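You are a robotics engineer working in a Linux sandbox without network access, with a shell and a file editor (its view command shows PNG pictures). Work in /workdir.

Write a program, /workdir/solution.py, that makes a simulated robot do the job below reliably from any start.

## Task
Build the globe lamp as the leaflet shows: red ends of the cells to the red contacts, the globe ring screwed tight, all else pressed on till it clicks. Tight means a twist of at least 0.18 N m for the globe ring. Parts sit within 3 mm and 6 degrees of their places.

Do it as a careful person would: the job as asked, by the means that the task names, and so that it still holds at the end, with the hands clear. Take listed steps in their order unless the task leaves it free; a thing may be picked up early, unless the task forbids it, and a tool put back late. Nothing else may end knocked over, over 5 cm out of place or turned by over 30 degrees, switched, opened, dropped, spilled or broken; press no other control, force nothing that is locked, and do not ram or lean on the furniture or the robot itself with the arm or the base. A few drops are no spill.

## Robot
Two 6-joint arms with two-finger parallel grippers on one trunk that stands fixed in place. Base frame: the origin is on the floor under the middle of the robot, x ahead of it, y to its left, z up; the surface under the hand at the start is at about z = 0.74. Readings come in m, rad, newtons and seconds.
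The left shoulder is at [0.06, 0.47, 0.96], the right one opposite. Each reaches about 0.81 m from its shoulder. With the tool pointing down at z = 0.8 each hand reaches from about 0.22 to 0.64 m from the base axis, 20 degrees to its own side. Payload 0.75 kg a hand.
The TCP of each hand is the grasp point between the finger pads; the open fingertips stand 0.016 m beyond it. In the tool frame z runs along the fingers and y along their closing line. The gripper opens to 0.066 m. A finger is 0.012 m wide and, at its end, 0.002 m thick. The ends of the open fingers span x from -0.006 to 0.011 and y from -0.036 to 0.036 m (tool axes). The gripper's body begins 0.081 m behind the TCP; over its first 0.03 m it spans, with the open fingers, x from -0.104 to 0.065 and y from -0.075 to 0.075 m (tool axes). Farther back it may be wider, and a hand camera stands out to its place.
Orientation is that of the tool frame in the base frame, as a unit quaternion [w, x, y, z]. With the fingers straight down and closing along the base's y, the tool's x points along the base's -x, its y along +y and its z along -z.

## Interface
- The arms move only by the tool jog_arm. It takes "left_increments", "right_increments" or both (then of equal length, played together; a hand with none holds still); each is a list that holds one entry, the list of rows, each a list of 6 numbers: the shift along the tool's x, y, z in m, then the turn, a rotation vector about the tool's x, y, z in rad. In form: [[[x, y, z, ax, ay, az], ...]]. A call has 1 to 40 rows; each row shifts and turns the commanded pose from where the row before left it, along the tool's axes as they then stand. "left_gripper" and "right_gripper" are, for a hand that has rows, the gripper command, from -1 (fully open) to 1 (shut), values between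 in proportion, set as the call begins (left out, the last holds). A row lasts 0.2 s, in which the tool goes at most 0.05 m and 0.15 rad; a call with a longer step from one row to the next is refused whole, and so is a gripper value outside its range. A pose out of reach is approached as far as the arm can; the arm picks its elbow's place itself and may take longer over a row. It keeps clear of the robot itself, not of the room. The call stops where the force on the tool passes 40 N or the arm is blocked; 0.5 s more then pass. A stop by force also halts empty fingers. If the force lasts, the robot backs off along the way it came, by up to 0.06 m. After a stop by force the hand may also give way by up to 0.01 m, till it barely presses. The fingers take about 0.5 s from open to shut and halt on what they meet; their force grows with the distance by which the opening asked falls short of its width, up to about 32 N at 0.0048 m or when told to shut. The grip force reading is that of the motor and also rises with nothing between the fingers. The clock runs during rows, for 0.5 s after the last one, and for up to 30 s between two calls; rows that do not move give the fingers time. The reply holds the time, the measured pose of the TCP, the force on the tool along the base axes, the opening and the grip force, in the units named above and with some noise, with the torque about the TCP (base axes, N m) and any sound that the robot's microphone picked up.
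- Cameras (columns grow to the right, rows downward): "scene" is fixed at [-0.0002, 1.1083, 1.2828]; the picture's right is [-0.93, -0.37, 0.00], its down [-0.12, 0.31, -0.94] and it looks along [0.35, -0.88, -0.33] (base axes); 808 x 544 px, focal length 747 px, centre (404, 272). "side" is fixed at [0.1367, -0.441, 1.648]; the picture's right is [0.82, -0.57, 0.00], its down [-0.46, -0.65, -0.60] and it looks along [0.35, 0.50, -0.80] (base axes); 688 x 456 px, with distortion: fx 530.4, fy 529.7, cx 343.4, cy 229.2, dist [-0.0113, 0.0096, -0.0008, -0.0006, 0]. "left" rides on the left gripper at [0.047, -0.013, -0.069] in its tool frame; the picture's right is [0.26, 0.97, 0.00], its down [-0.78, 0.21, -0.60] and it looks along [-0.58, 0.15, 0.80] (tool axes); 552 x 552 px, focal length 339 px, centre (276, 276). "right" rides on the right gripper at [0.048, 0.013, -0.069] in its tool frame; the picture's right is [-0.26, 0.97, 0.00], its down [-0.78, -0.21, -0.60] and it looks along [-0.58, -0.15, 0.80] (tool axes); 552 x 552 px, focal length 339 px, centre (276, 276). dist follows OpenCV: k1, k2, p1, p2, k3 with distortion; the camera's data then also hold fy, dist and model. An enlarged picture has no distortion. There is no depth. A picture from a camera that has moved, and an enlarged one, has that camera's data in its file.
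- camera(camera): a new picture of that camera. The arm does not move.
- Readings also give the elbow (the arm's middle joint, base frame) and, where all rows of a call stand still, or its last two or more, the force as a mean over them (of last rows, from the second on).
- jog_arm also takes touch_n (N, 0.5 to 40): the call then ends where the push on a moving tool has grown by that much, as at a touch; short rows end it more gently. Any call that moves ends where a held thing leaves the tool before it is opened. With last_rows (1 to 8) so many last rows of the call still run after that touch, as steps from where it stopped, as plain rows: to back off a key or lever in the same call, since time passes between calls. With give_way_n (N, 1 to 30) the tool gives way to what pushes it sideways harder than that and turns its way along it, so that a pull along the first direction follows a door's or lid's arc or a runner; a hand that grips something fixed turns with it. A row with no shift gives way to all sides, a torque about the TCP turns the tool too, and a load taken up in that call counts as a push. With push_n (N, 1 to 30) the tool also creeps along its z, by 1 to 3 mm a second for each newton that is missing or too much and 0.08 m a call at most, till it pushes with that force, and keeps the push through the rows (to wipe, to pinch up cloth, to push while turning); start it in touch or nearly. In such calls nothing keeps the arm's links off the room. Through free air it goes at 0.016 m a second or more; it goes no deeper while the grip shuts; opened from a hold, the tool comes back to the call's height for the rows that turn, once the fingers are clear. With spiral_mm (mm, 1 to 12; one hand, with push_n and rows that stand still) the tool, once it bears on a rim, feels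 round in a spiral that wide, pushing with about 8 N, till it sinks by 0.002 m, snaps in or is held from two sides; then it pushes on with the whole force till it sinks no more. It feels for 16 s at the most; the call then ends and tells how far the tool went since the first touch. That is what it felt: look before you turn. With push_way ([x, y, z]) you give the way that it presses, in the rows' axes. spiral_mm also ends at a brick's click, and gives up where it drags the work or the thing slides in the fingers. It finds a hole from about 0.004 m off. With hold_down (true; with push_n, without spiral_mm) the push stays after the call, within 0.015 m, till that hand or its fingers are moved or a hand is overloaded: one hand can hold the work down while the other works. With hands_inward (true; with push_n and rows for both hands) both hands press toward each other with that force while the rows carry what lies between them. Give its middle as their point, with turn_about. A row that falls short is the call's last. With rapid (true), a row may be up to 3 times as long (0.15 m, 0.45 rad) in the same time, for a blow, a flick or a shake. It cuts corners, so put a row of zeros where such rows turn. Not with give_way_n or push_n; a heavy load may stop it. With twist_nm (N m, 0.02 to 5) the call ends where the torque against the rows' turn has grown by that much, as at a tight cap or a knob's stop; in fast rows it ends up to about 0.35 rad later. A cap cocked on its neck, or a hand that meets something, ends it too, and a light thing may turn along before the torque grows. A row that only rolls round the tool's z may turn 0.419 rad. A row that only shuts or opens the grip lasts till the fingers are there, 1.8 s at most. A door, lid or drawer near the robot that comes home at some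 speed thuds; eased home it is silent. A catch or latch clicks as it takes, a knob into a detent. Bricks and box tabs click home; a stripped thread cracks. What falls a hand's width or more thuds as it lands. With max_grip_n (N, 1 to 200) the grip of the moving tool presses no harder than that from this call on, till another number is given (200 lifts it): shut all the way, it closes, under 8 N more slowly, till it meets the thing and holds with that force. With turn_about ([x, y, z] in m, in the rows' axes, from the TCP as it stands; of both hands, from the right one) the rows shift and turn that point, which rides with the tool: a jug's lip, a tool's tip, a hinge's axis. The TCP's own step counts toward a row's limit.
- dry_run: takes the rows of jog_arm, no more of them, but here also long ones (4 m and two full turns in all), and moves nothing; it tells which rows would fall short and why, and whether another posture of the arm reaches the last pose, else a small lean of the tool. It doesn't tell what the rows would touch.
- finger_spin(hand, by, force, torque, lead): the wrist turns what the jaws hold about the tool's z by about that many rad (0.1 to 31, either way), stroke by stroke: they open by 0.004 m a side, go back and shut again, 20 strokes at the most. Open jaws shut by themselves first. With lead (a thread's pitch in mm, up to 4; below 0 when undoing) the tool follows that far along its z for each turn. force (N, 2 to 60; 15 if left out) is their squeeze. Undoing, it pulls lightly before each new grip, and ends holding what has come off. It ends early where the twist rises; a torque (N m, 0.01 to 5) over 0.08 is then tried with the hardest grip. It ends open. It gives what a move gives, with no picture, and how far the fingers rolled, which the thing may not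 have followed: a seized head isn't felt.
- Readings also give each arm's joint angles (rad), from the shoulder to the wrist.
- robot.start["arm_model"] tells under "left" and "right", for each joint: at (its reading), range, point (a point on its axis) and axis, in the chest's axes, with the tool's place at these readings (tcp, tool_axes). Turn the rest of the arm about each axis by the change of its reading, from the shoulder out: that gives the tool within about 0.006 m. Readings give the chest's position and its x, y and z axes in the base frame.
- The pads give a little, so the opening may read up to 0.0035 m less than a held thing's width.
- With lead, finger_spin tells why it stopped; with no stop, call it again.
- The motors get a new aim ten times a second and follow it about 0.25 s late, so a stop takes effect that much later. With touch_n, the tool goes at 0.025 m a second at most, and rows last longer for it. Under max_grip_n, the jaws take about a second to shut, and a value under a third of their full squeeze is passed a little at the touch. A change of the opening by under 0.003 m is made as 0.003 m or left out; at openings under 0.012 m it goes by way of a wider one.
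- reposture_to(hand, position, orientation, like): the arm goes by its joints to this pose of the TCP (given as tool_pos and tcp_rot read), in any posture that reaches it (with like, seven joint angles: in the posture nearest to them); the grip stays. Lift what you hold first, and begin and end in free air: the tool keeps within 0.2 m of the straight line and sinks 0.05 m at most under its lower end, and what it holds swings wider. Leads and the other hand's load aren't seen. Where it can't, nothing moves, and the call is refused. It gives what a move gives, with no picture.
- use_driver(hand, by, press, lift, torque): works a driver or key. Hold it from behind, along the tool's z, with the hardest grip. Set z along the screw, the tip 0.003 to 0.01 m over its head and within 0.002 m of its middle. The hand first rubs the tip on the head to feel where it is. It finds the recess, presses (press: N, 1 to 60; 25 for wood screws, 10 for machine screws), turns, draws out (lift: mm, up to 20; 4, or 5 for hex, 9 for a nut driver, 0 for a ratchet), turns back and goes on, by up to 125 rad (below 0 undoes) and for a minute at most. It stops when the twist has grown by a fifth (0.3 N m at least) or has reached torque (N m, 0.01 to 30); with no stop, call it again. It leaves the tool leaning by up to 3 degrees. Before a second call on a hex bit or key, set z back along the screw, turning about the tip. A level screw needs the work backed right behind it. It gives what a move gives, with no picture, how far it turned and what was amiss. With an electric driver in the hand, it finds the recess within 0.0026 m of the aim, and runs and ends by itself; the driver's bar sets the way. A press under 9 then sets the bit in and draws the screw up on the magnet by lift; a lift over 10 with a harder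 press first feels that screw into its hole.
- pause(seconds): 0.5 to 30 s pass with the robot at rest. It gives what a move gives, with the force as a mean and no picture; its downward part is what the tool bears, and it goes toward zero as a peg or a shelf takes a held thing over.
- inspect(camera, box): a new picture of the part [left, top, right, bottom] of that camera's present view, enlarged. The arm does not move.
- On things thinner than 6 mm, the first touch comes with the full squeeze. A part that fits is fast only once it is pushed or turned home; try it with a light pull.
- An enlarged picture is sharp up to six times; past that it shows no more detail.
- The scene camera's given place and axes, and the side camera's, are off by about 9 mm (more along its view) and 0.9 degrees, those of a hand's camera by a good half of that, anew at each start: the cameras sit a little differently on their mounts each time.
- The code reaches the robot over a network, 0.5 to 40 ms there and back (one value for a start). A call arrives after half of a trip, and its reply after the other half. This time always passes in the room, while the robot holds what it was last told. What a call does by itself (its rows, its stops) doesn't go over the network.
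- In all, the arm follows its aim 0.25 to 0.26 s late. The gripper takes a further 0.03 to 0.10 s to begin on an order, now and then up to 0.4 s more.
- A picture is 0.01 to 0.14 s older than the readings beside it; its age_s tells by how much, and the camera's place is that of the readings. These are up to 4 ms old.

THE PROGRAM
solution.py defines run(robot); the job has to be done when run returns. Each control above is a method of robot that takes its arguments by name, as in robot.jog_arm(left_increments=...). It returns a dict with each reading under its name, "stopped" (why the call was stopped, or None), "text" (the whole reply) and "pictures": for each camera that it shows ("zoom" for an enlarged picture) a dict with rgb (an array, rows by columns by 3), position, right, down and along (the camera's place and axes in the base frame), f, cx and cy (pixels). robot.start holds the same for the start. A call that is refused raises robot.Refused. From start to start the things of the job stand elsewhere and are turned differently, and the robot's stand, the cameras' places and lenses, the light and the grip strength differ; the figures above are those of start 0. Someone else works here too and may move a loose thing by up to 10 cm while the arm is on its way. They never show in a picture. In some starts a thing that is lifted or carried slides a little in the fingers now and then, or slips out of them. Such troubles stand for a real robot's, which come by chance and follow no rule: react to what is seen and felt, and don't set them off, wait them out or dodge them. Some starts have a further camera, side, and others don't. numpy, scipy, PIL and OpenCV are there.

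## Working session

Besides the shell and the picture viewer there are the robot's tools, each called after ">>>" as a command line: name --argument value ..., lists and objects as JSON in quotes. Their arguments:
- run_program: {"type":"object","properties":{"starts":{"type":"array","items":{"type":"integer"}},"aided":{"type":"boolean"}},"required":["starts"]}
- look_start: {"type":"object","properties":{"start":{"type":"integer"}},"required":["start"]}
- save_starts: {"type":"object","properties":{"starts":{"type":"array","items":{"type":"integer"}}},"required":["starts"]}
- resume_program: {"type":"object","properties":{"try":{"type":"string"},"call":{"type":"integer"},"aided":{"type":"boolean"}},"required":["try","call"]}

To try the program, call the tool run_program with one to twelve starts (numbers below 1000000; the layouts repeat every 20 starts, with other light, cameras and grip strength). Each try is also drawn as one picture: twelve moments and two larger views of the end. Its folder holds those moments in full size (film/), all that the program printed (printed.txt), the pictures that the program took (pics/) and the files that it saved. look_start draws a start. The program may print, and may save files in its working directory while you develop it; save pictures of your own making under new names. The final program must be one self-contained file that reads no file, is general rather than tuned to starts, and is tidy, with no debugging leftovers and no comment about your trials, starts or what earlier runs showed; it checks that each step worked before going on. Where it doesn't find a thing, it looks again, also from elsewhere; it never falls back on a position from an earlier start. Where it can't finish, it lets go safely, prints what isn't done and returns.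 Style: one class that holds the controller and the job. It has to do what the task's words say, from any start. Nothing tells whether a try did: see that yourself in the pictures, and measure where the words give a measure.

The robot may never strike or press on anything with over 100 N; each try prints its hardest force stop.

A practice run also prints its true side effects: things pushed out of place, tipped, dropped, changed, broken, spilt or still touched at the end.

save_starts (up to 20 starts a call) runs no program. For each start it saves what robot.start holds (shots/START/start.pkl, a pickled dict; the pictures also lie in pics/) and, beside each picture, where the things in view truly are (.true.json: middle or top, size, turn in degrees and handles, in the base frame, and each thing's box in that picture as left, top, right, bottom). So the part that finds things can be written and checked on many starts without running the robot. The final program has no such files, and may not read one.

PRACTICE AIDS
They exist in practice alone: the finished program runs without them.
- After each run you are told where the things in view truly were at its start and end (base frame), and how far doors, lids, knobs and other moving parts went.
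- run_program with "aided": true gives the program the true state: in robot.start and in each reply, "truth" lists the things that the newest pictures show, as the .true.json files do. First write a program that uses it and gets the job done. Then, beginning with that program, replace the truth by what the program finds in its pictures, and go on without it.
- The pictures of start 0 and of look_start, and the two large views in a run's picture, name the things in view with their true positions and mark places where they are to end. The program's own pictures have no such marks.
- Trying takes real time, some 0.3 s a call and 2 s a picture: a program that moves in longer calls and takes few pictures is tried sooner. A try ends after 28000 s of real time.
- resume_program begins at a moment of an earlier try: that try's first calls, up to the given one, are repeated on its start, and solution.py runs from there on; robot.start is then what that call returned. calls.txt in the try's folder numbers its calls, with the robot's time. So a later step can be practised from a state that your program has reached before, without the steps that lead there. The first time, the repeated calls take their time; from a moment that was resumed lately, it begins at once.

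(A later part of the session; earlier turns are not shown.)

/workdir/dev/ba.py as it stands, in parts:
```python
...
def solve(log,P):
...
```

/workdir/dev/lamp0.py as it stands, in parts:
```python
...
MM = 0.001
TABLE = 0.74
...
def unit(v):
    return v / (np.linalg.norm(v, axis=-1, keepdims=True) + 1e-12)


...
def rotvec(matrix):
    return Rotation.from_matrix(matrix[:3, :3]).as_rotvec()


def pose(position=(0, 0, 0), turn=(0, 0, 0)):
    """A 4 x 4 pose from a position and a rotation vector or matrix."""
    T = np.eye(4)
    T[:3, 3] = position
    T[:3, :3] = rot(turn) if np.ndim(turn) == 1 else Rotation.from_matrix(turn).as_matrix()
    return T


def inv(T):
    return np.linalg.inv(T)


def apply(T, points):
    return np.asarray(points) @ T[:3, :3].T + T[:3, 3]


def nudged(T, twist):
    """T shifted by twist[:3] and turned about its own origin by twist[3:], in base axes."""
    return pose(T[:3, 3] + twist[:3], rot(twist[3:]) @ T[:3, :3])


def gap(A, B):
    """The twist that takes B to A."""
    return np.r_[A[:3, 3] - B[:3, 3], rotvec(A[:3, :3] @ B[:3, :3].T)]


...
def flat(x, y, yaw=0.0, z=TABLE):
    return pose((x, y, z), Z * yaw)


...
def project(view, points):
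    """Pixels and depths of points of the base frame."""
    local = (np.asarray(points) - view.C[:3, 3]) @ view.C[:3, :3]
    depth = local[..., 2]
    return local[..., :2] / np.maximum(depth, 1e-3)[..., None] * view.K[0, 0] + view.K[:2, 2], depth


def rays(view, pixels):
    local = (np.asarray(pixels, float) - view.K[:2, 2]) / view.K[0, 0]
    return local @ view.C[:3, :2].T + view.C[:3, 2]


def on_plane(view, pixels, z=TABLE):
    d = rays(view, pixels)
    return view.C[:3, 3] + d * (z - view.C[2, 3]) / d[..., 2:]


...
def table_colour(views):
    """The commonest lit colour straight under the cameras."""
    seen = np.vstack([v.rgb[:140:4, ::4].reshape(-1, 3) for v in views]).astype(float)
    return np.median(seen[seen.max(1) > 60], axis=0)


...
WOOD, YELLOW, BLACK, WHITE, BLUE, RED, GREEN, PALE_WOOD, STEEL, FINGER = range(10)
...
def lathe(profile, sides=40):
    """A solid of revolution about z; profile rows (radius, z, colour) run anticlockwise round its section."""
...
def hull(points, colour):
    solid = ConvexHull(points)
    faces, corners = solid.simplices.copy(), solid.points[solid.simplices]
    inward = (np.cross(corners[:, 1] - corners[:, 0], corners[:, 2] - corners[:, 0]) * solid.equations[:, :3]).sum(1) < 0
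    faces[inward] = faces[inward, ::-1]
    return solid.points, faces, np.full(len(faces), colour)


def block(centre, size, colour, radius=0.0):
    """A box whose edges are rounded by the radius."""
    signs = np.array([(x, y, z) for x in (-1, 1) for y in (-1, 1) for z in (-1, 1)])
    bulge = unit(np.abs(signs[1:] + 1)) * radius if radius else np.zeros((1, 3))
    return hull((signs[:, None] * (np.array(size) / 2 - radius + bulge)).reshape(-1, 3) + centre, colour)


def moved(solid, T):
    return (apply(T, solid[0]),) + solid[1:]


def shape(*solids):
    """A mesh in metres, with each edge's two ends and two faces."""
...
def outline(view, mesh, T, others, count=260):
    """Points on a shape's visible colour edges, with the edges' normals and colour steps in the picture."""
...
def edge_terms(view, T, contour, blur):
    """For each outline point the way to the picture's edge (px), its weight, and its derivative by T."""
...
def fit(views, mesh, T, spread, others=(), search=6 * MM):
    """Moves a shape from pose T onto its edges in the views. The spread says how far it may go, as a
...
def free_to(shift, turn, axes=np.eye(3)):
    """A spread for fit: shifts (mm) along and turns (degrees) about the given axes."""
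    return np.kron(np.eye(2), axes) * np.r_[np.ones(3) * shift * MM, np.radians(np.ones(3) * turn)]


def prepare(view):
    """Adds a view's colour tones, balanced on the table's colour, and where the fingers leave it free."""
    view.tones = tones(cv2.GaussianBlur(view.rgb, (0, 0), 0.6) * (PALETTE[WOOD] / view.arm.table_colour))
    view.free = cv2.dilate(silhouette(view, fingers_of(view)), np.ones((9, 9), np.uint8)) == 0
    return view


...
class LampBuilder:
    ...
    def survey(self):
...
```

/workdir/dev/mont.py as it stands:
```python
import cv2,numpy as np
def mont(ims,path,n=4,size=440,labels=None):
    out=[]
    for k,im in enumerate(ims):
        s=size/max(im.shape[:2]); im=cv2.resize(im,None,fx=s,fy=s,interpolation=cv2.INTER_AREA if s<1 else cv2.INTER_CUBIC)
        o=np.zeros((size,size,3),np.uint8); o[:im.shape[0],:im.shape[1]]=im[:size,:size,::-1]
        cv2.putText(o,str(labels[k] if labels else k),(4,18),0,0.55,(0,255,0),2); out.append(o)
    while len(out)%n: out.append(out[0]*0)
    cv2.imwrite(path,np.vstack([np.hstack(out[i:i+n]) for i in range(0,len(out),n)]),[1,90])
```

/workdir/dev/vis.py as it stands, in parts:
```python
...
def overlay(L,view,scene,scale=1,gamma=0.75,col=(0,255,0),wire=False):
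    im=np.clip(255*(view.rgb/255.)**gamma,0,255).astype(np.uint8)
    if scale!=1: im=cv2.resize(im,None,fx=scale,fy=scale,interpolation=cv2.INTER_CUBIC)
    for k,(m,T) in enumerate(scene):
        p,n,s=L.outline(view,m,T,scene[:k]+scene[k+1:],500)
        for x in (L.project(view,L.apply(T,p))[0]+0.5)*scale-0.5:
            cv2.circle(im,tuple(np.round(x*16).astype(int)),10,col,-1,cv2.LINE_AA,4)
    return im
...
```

View /workdir/dev/a.jpg

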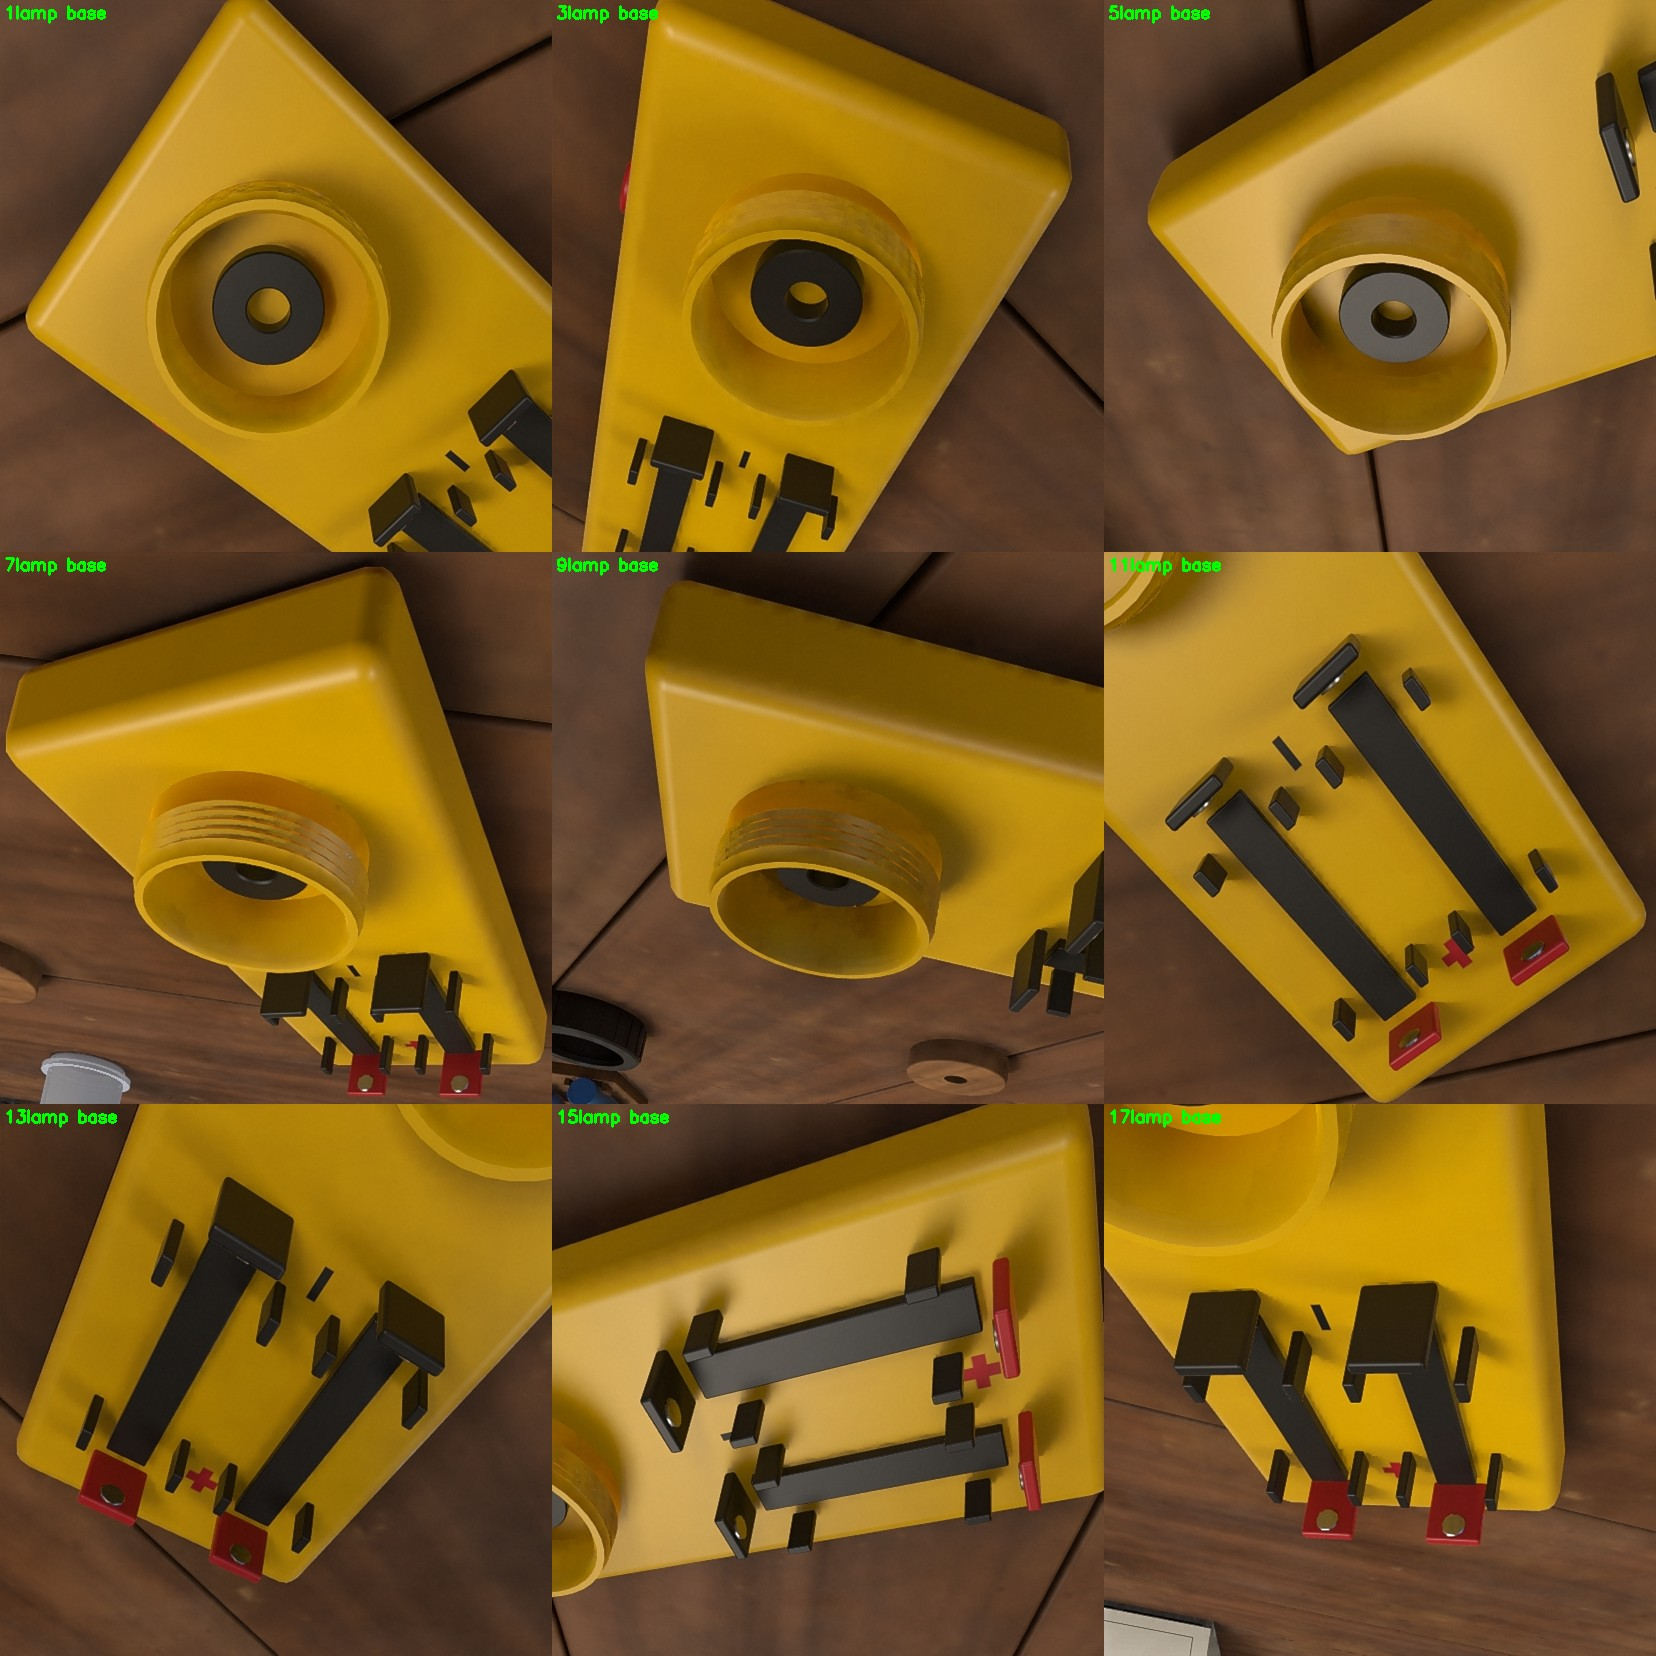

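```bash
cd /workdir/dev; cat > tri2.py <<'E'
from lamp0 import *
import pickle
np.set_printoptions(precision=1,suppress=True,linewidth=200)
d=pickle.load(open('../runs/006_start3/close.pkl','rb'))['views']
B=flat(0.36,0.245,np.radians(22))
def tri(name,obs):
    A=np.zeros((3,3));b=np.zeros(3);L=[]
    for i,px in obs:
        v=d[i];o=v.C[:3,3];r=unit(rays(v,px));M=np.eye(3)-np.outer(r,r);A+=M;b+=M@o;L.append((M,o))
    p=np.linalg.solve(A,b);print(name,apply(inv(B),p)*1000,np.array([np.linalg.norm(M@(p-o))*1000 for M,o in L]))
tri('c1',[(11,(431,399)),(13,(240,448)),(17,(350,420))])
tri('c2',[(11,(306,488)),(13,(112,390)),(17,(224,415))])
tri('sock',[(1,(268,309)),(3,(255,299)),(5,(289,318))])
tri('plus',[(11,(353,401)),(13,(202,376)),(15,(429,267))])
tri('blk',[(15,(121,307)),(11,(101,256))])
def pl(name,i,px,z): print(name,apply(inv(B),on_plane(d[i],px,TABLE+z/1000))*1000)
for px in [(263,121),(225,150),(432,357),(403,381)]: pl('strip',11,px,26)
for px in [(355,148),(388,143),(397,232),(411,231)]: pl('post',15,px,24)
for px in [(157,320),(379,320),(148,320),(389,320)]: pl('neck',1,px,42)
for px in [(213,308),(324,308),(246,309),(290,309)]: pl('sock',1,px,29)
E
python3 tri2.py
```

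```text
c1 [72.8 11.9 35.6] [0.3 0.4 0.3]
c2 [ 72.5 -22.3  36. ] [0.2 0.2 0. ]
sock [-49.1  -4.4  29.4] [0.1 0.3 0.2]
plus [67.  -3.4 24.2] [0.2 0.2 0.3]
blk [  0.6 -13.3  19.7] [14.3 14.3]
strip [ 9.6 17.3 26. ]
strip [ 8.7  8.4 26. ]
strip [69.1 16.7 26. ]
strip [69.6  8.5 26. ]
post [58.8 24.1 24. ]
post [64.7 23.3 24. ]
post [62.6  5.8 24. ]
post [65.3  5.2 24. ]
neck [-67.2 -17.   42. ]
neck [-32.8  11.1  42. ]
neck [-68.6 -18.1  42. ]
neck [-31.3  12.4  42. ]
sock [-58.2 -11.8  29. ]
sock [-39.9   3.2  29. ]
sock [-52.6  -7.5  29. ]
sock [-45.3  -1.5  29. ]
```

```bash
cd /workdir/dev; cat > shapefit.py <<'E'
import lamp0 as L
from lamp0 import *
import pickle,inspect
from mont import *; from vis import *
np.set_printoptions(precision=2,suppress=True,linewidth=200)
def load(run):
    d=pickle.load(open(f'../runs/{run}/close.pkl','rb')); s=pickle.load(open(f'../runs/{run}/survey.pkl','rb'))['views']
    for a in d['extra'][0]: a.table_colour=table_colour([v for v in s if v.arm.name==a.name])
    return [prepare(v) for v in d['views']],d['extra'][1]
def shapefit(make,P,fixed,views,T,spread,blurs=(2,1.2,0.7,0.4,0.3,0.2,0.2),others=(),sd=2):
    names=[k for k in P if k not in fixed]; P=dict(P); P0=dict(P); T0=T; n=len(names)
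    dC=np.zeros((len(views),3))
    for blur in blurs:
        m=make(**P); dm=[(make(**{**P,k:P[k]+0.01}).points-m.points)/0.01 for k in names]
        H=np.zeros((6+n+2*len(views),)*2);g=np.zeros(len(H));H[:6,:6]=inv(spread@spread.T);g[:6]=H[:6,:6]@gap(T0,T)
        H[6:6+n,6:6+n]=np.eye(n)/sd**2;g[6:6+n]=[(P0[k]-P[k])/sd**2 for k in names];fr=[]
        for i,v in enumerate(views):
            c=outline(v,m,T,others,500)
            o=6+n+2*i;H[o,o]=H[o+1,o+1]=1/0.0003**2;g[o:o+2]=-dC[i,:2]/0.0003**2
            if len(c[0])<10: continue
            a,b=m.points[m.ends[:,0]],m.points[m.ends[:,1]];ab=b-a
            t=np.clip(((c[0][:,None]-a)*ab).sum(2)/((ab**2).sum(1)+1e-16),0,1);e=np.linalg.norm(a+t[...,None]*ab-c[0][:,None],axis=2).argmin(1);t=t[np.arange(len(e)),e][:,None]
            px=max(0.9,blur*MM*v.K[0,0]/project(v,T[:3,3])[1])
            way,w,J=edge_terms(v,T,c,px);fr.append((w>0.5).mean())
            Js=np.array([((D[m.ends[e,0]]*(1-t)+D[m.ends[e,1]]*t)@T[:3,:3].T*J[:,:3]).sum(1) for D in dm]).reshape(n,len(way)).T
            Jf=np.zeros((len(way),len(H)));Jf[:,:6]=J;Jf[:,6:6+n]=Js;Jf[:,o:o+2]=-J[:,:3]@v.C[:3,:2]
            w=w/px**2;H+=(Jf.T*w)@Jf;g+=(Jf.T*w)@way
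        x=np.linalg.solve(H,g);T=nudged(T,x[:6])
        for k,y in zip(names,x[6:]):P[k]+=y
        for i,v in enumerate(views):
            y=x[6+n+2*i:8+n+2*i];dC[i,:2]+=y;v.C=nudged(v.C,np.r_[v.C[:3,:2]@y,0,0,0])
    s=np.sqrt(np.diag(inv(H)))[6:6+n]
    print({k:'%.2f±%.2f'%(P[k],e) for k,e in zip(names,s)},np.array(fr));print('pose',T[:3,3]*1000,np.degrees(rotvec(T)),'cam shifts',np.abs(dC).max()*1000)
    return P,T
def show(views,m,T,path,n=3,size=500,cropit=False):
    ims=[overlay(L,v,[(m,T)]) for v in views]
    mont(ims,path,n,size)
E
cat > f_base.py <<'E'
from shapefit import *
views,truth=load('006_start3'); vs=views[1:20:2]
def make(Lx,W,Hh,rad,nx,ro,ri,top,so,si,sh,cx,cy,sl,sw,sz,pd,pt,pw,ph,qx,qy,ql,qt,qh):
    s=[block((0,0,Hh/2),(Lx,W,Hh),YELLOW,rad),
       moved(lathe([(ri,Hh,YELLOW),(ro,Hh,YELLOW),(ro,top,YELLOW),(ri,top,YELLOW)]),pose((nx,0,0))),
       moved(lathe([(si,Hh,BLACK),(so,Hh,BLACK),(so,sh,BLACK),(si,sh,BLACK)],24),pose((nx,0,0)))]
    for y in (-cy,cy):
        s+=[block((cx,y,(Hh+sz)/2),(sl,sw,sz-Hh),BLACK)]
        s+=[block((cx+k*pd,y,(Hh+ph)/2),(pt,pw,ph-Hh),c) for k,c in ((1,RED),(-1,BLACK))]
        s+=[block((cx+k*qx,y+j*qy,(Hh+qh)/2),(ql,qt,qh-Hh),BLACK) for k in (1,-1) for j in (1,-1)]
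    return shape(*s)
P=dict(Lx=180,W=84,Hh=24,rad=4,nx=-50,ro=24,ri=22,top=42,so=12,si=4.7,sh=29,cx=38.5,cy=17,sl=60,sw=9,sz=26,pd=34.8,pt=2,pw=15,ph=41,qx=24,qy=10.5,ql=6,qt=1.5,qh=37)
T=flat(0.36,0.245,np.radians(22))@pose((0.001,-0.0045,0))
T,q=fit(views[0:20:2],make(**P),T,free_to([5,5,1],[0.3,0.3,3]));print(q,T[:3,3])
P,T=shapefit(make,P,[],vs+views[0:20:2],T,free_to([5,5,1],[0.3,0.3,3]))
show([vs[i] for i in (0,3,5,6,7,8)],make(**P),T,'a.jpg',3,552)
E
time python3 f_base.py
```

```text
0.6508545517963028 [0.36 0.24 0.74]
{'Lx': '179.64±0.07', 'W': '81.65±0.04', 'Hh': '22.79±0.04', 'rad': '5.10±0.04', 'nx': '-50.00±0.03', 'ro': '23.71±0.08', 'ri': '22.41±0.07', 'top': '40.90±0.06', 'so': '11.57±0.03', 'si': '5.02±0.04', 'sh': '28.94±0.05', 'cx': '38.18±0.02', 'cy': '17.06±0.01', 'sl': '59.58±0.05', 'sw': '9.30±0.03', 'sz': '25.16±0.04', 'pd': '34.99±0.02', 'pt': '2.16±0.03', 'pw': '13.18±0.04', 'ph': '38.75±0.05', 'qx': '22.03±0.02', 'qy': '10.81±0.01', 'ql': '5.02±0.03', 'qt': '1.73±0.03', 'qh': '34.71±0.05'} [0.92 0.96 0.74 0.86 0.87 0.89 0.89 0.75 0.91 0.88 0.96 0.92 0.88 0.91 0.91 0.87 0.94 0.74 0.92 0.9 ]
pose [362.9  241.18 741.25] [ 0.13  0.05 21.64] cam shifts 0.7942507500369281
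real	0m26.219s
user	0m38.450s
sys	0m0.828s
```

View /workdir/dev/a.jpg

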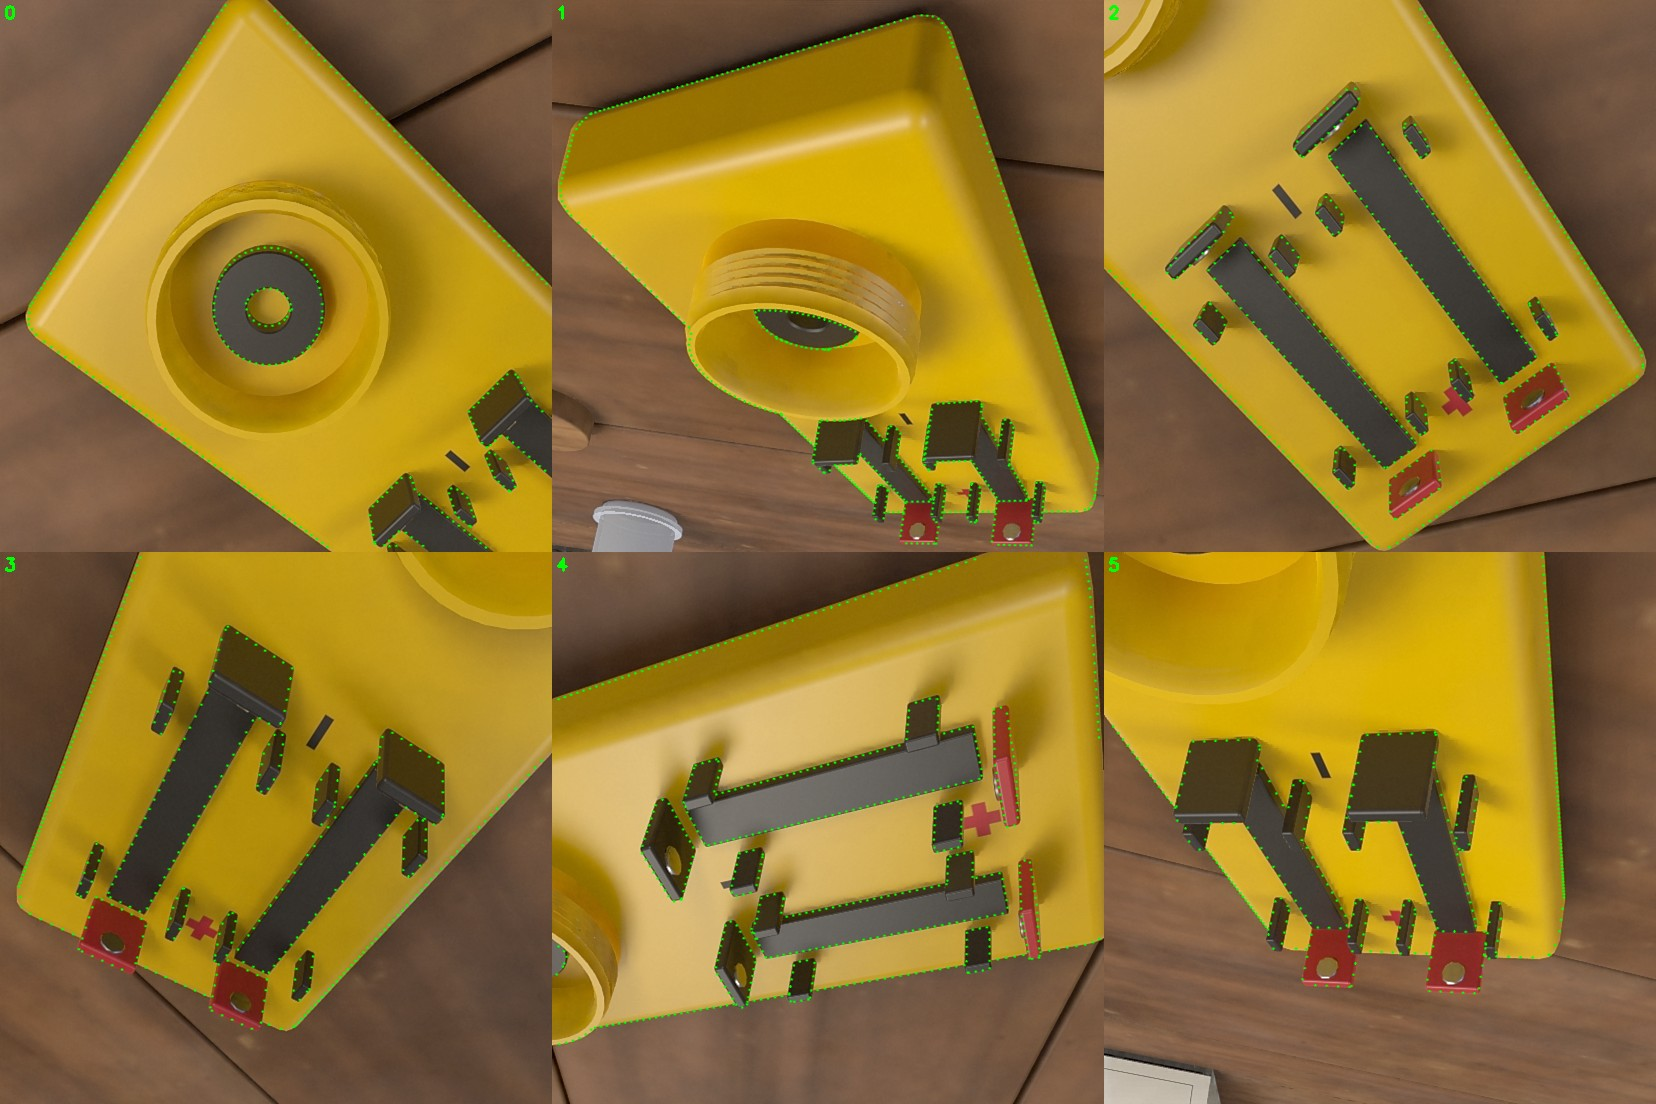

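```bash
cd /workdir/dev; cat > f_rest.py <<'E'
from shapefit import *
D={r:load(r) for r in ('005_start7','006_start3')}
def get(r,name,k=0):
    vs,truth=D[r]; t=[t for t in truth if t['name']==name][k]
    return [v for v in vs if v.name==(name if name!='lamp cell' else 'cell rest')],t
ims=[]
def go(r,name,make,P,fixed,T=None,spread=free_to([6,6,0.3],[0.1,0.1,5]),k=0,others=()):
    vs,t=get(r,name,k); print(name,t['centre'],t['yaw'])
    T=flat(*t['centre'][:2],np.radians(t['yaw']))@(np.eye(4) if T is None else T)
    T,q=fit(vs[::2],make(**P),T,spread,others);print('  q',q)
    P,T=shapefit(make,P,fixed,vs,T,spread,others=others,sd=1.5)
    ims.extend(overlay(L,v,[(make(**P),T)]) for v in (vs[1],vs[-1]))
    return make(**P),T
def cover(l,w,h,hl,hw,top): return shape(block((0,0,h/2),(l,w,h),BLACK,0.8),block((0,0,(h+top)/2-2),(hl,hw,top-h+4),BLACK,2.5))
go('006_start3','cell cover',cover,dict(l=81,w=67,h=27,hl=40,hw=13,top=39),[])
go('005_start7','cell cover',cover,dict(l=81,w=67,h=27,hl=40,hw=13,top=39),[])
def globe(r,ri,f,f0,f1,top,rb): return shape(lathe([(ri,0,WHITE),(rb,0,WHITE),(r,f0,WHITE),(f,f0,WHITE),(f,f1,WHITE),(r,f1,WHITE),(r,top-2,WHITE),(r-1,top,WHITE),(ri,top,WHITE)]))
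P=dict(r=21,ri=19,f=24.5,f0=5,f1=8,top=80,rb=19.5)
go('005_start7','lamp globe',globe,P,[]);go('006_start3','lamp globe',globe,P,[])
def ring(r,ri,rs,top,lip): return shape(lathe([(rs,0,BLACK),(r,0,BLACK),(r,top-1,BLACK),(r-1,top,BLACK),(ri,top,BLACK),(ri,lip,BLACK),(rs,lip,BLACK)]))
go('006_start3','globe ring',ring,dict(r=29,ri=22,rs=25,top=18,lip=15),[])
def loop(R,h,t,z0):
    a=np.linspace(0,np.pi,7); ball=np.array([(np.cos(b),np.sin(b)) for b in np.arange(6)*np.pi/3])*t
    rings=[np.c_[(R+ball[:,0])*np.cos(x),ball[:,1],z0+(h+ball[:,0])*np.sin(x)] for x in a]
    return [hull(np.vstack(p),STEEL) for p in zip(rings,rings[1:])]
def hat(r,h,rt,top,R,lh,t): return shape(lathe([(0,0,YELLOW),(r,0,YELLOW),(r,h,YELLOW),(rt,top,YELLOW),(0,top,YELLOW)]),*loop(R,lh,t,top-1))
P=dict(r=27,h=12,rt=8,top=18,R=9,lh=14,t=1.6)
go('005_start7','lamp hat',hat,P,[]);go('006_start3','lamp hat',hat,P,[])
def wood(r,ri,top): return shape(lathe([(ri,0,PALE_WOOD),(r,0,PALE_WOOD),(r,top,PALE_WOOD),(ri,top,BLACK),(ri-.01,top-.1,BLACK)]))
go('005_start7','wooden ring',wood,dict(r=22,ri=5,top=10),[])
def cell(r,a,b,c,n,e): return shape(moved(lathe([(0,a,BLUE),(r,a,BLUE),(r,b,RED),(r,c,RED),(n,c,STEEL),(n,e,STEEL),(0,e,STEEL)],24),pose(turn=Y*np.pi/2)))
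P=dict(r=9,a=-32.5,b=19,c=31.5,n=3.5,e=32.5)
go('005_start7','lamp cell',cell,P,['a'],pose((0,0,0.017)),free_to([6,6,2],[2,2,5]),k=0)
def stick(pr,p0,R,d,r,top): return shape(lathe([(0,p0,STEEL),(pr-1,p0,STEEL),(pr,p0+3,STEEL),(pr,0,GREEN),(R,0,GREEN),(R,d,GREEN),(r,d,WHITE),(r,top-2,WHITE),(r-2,top,WHITE),(0,top,WHITE)],28))
vs,t=get('005_start7','light stick')
best=max(((fit(vs[::2],stick(4,-7,16.5,3,8.5,45),flat(*t['centre'][:2],y)@pose((0,0,0.0127),Y*np.radians(101))@pose((0,0,-0.019)),free_to([6,6,1],10))[1],y) for y in np.arange(12)*np.pi/6));print(best,np.degrees(best[1]))
m,T=go('005_start7','light stick',stick,dict(pr=4,p0=-7,R=16.5,d=3,r=8.5,top=45),[],pose((0,0,0.0127),Z*(best[1]-np.radians(t['yaw'])))@pose(turn=Y*np.radians(101))@pose((0,0,-0.019)),free_to([6,6,1],10));print(T[:3,2],np.degrees(np.arccos(T[2,2])))
mont(ims,'a.jpg',5,380)
E
time python3 f_rest.py
```

```text
cell cover [0.596, -0.125, 0.759] 178.0
  q 0.9647577092511013
{'l': '81.14±0.12', 'w': '66.42±0.10', 'h': '26.30±0.05', 'hl': '40.12±1.44', 'hw': '13.38±0.22', 'top': '39.37±0.35'} [1.   0.83 0.98 0.94]
pose [ 594.6  -132.05  740.37] [ -0.2   -0.14 177.6 ] cam shifts 0.8333656578875687
cell cover [0.525, -0.156, 0.759] -62.0
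  q 0.6094147582697201
{'l': '81.20±0.10', 'w': '67.01±0.09', 'h': '26.23±0.12', 'hl': '40.00±1.50', 'hw': '13.00±1.50', 'top': '39.00±1.50'} [0.75 0.71 0.59 0.52 0.62 0.51]
pose [ 527.93 -154.57  738.74] [ -0.1    0.18 -62.11] cam shifts 0.31188605939415
lamp globe [0.332, 0.336, 0.78] 120.0
  q 0.9910873440285205
{'r': '21.09±0.03', 'ri': '18.34±0.03', 'f': '24.59±0.03', 'f0': '4.85±0.17', 'f1': '8.39±0.21', 'top': '80.02±0.15', 'rb': '19.50±1.50'} [1. 1. 1. 1. 1. 1.]
pose [334.29 335.9  740.19] [ -0.02   0.01 119.71] cam shifts 0.20303448737078453
lamp globe [0.579, 0.102, 0.78] -63.0
  q 0.8098958333333334
{'r': '21.12±0.04', 'ri': '19.00±1.50', 'f': '24.59±0.05', 'f0': '4.90±0.33', 'f1': '8.27±0.34', 'top': '80.10±0.29', 'rb': '19.81±0.37'} [0.75 0.77 0.88 0.88]
pose [580.31  94.75 739.87] [  0.01  -0.02 -54.97] cam shifts 0.15257527820700043
globe ring [0.308, -0.015, 0.749] 69.0
  q 0.6969964664310954
{'r': '29.17±0.02', 'ri': '21.58±0.03', 'rs': '26.21±0.04', 'top': '17.40±0.03', 'lip': '12.47±0.32'} [0.51 0.35 0.93 0.76 0.68 0.54 0.92 0.85 0.77 0.64]
pose [307.73 -19.28 740.15] [-0.13  0.06 67.79] cam shifts 0.591887756645377
lamp hat [0.326, 0.21, 0.756] 19.0
  q 0.7926829268292683
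{'r': '27.19±0.04', 'h': '10.52±0.10', 'rt': '8.00±1.50', 'top': '19.07±0.12', 'R': '8.90±0.06', 'lh': '11.89±0.14', 't': '1.66±0.02'} [0.81 0.89 0.84 0.95 0.8  0.88]
pose [328.02 209.74 740.25] [-0.07  0.13 19.71] cam shifts 0.5273268344455838
lamp hat [0.482, -0.048, 0.756] -38.0
  q 0.821656050955414
{'r': '26.79±0.04', 'h': '11.79±0.07', 'rt': '8.00±1.50', 'top': '18.40±0.10', 'R': '9.55±0.05', 'lh': '12.99±0.11', 't': '1.53±0.02'} [0.82 0.82 0.89 0.86]
pose [481.93 -54.39 740.55] [ -0.08   0.   -38.37] cam shifts 0.21637483553689024
wooden ring [0.477, 0.191, 0.745] -95.0
  q 0.7559912854030502
{'r': '21.69±0.03', 'ri': '5.08±0.01', 'top': '10.18±0.05'} [0.94 0.83 0.74 0.86 0.8  0.86]
pose [479.17 191.69 739.43] [ -0.17   0.22 -82.05] cam shifts 0.39312856076519576
lamp cell [0.385, -0.163, 0.757] -105.0
  q 0.8624420401854714
{'r': '9.08±0.02', 'b': '18.65±0.09', 'c': '31.01±0.11', 'n': '3.73±0.05', 'e': '32.37±0.11'} [0.79 0.9  0.86 0.69 0.95 0.81]
pose [ 388.13 -162.46  756.82] [  -1.56    2.26 -104.54] cam shifts 0.8225395904052839
(np.float64(0.6968253968253968), np.float64(5.759586531581287)) 330.0
light stick [0.38, 0.039, 0.753] -8.0
  q 0.6968253968253968
{'pr': '4.32±0.03', 'p0': '-4.61±0.05', 'R': '16.44±0.03', 'd': '3.28±0.04', 'r': '8.58±0.02', 'top': '46.57±0.08'} [0.93 0.86 0.94 0.84 0.86 0.8 ]
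pose [373.46  56.76 756.69] [ 49.94  92.54 -48.14] cam shifts 0.42764530516157767
[ 0.46 -0.87 -0.18] 100.63799319664892
real	0m44.609s
user	0m44.068s
sys	0m0.860s
```

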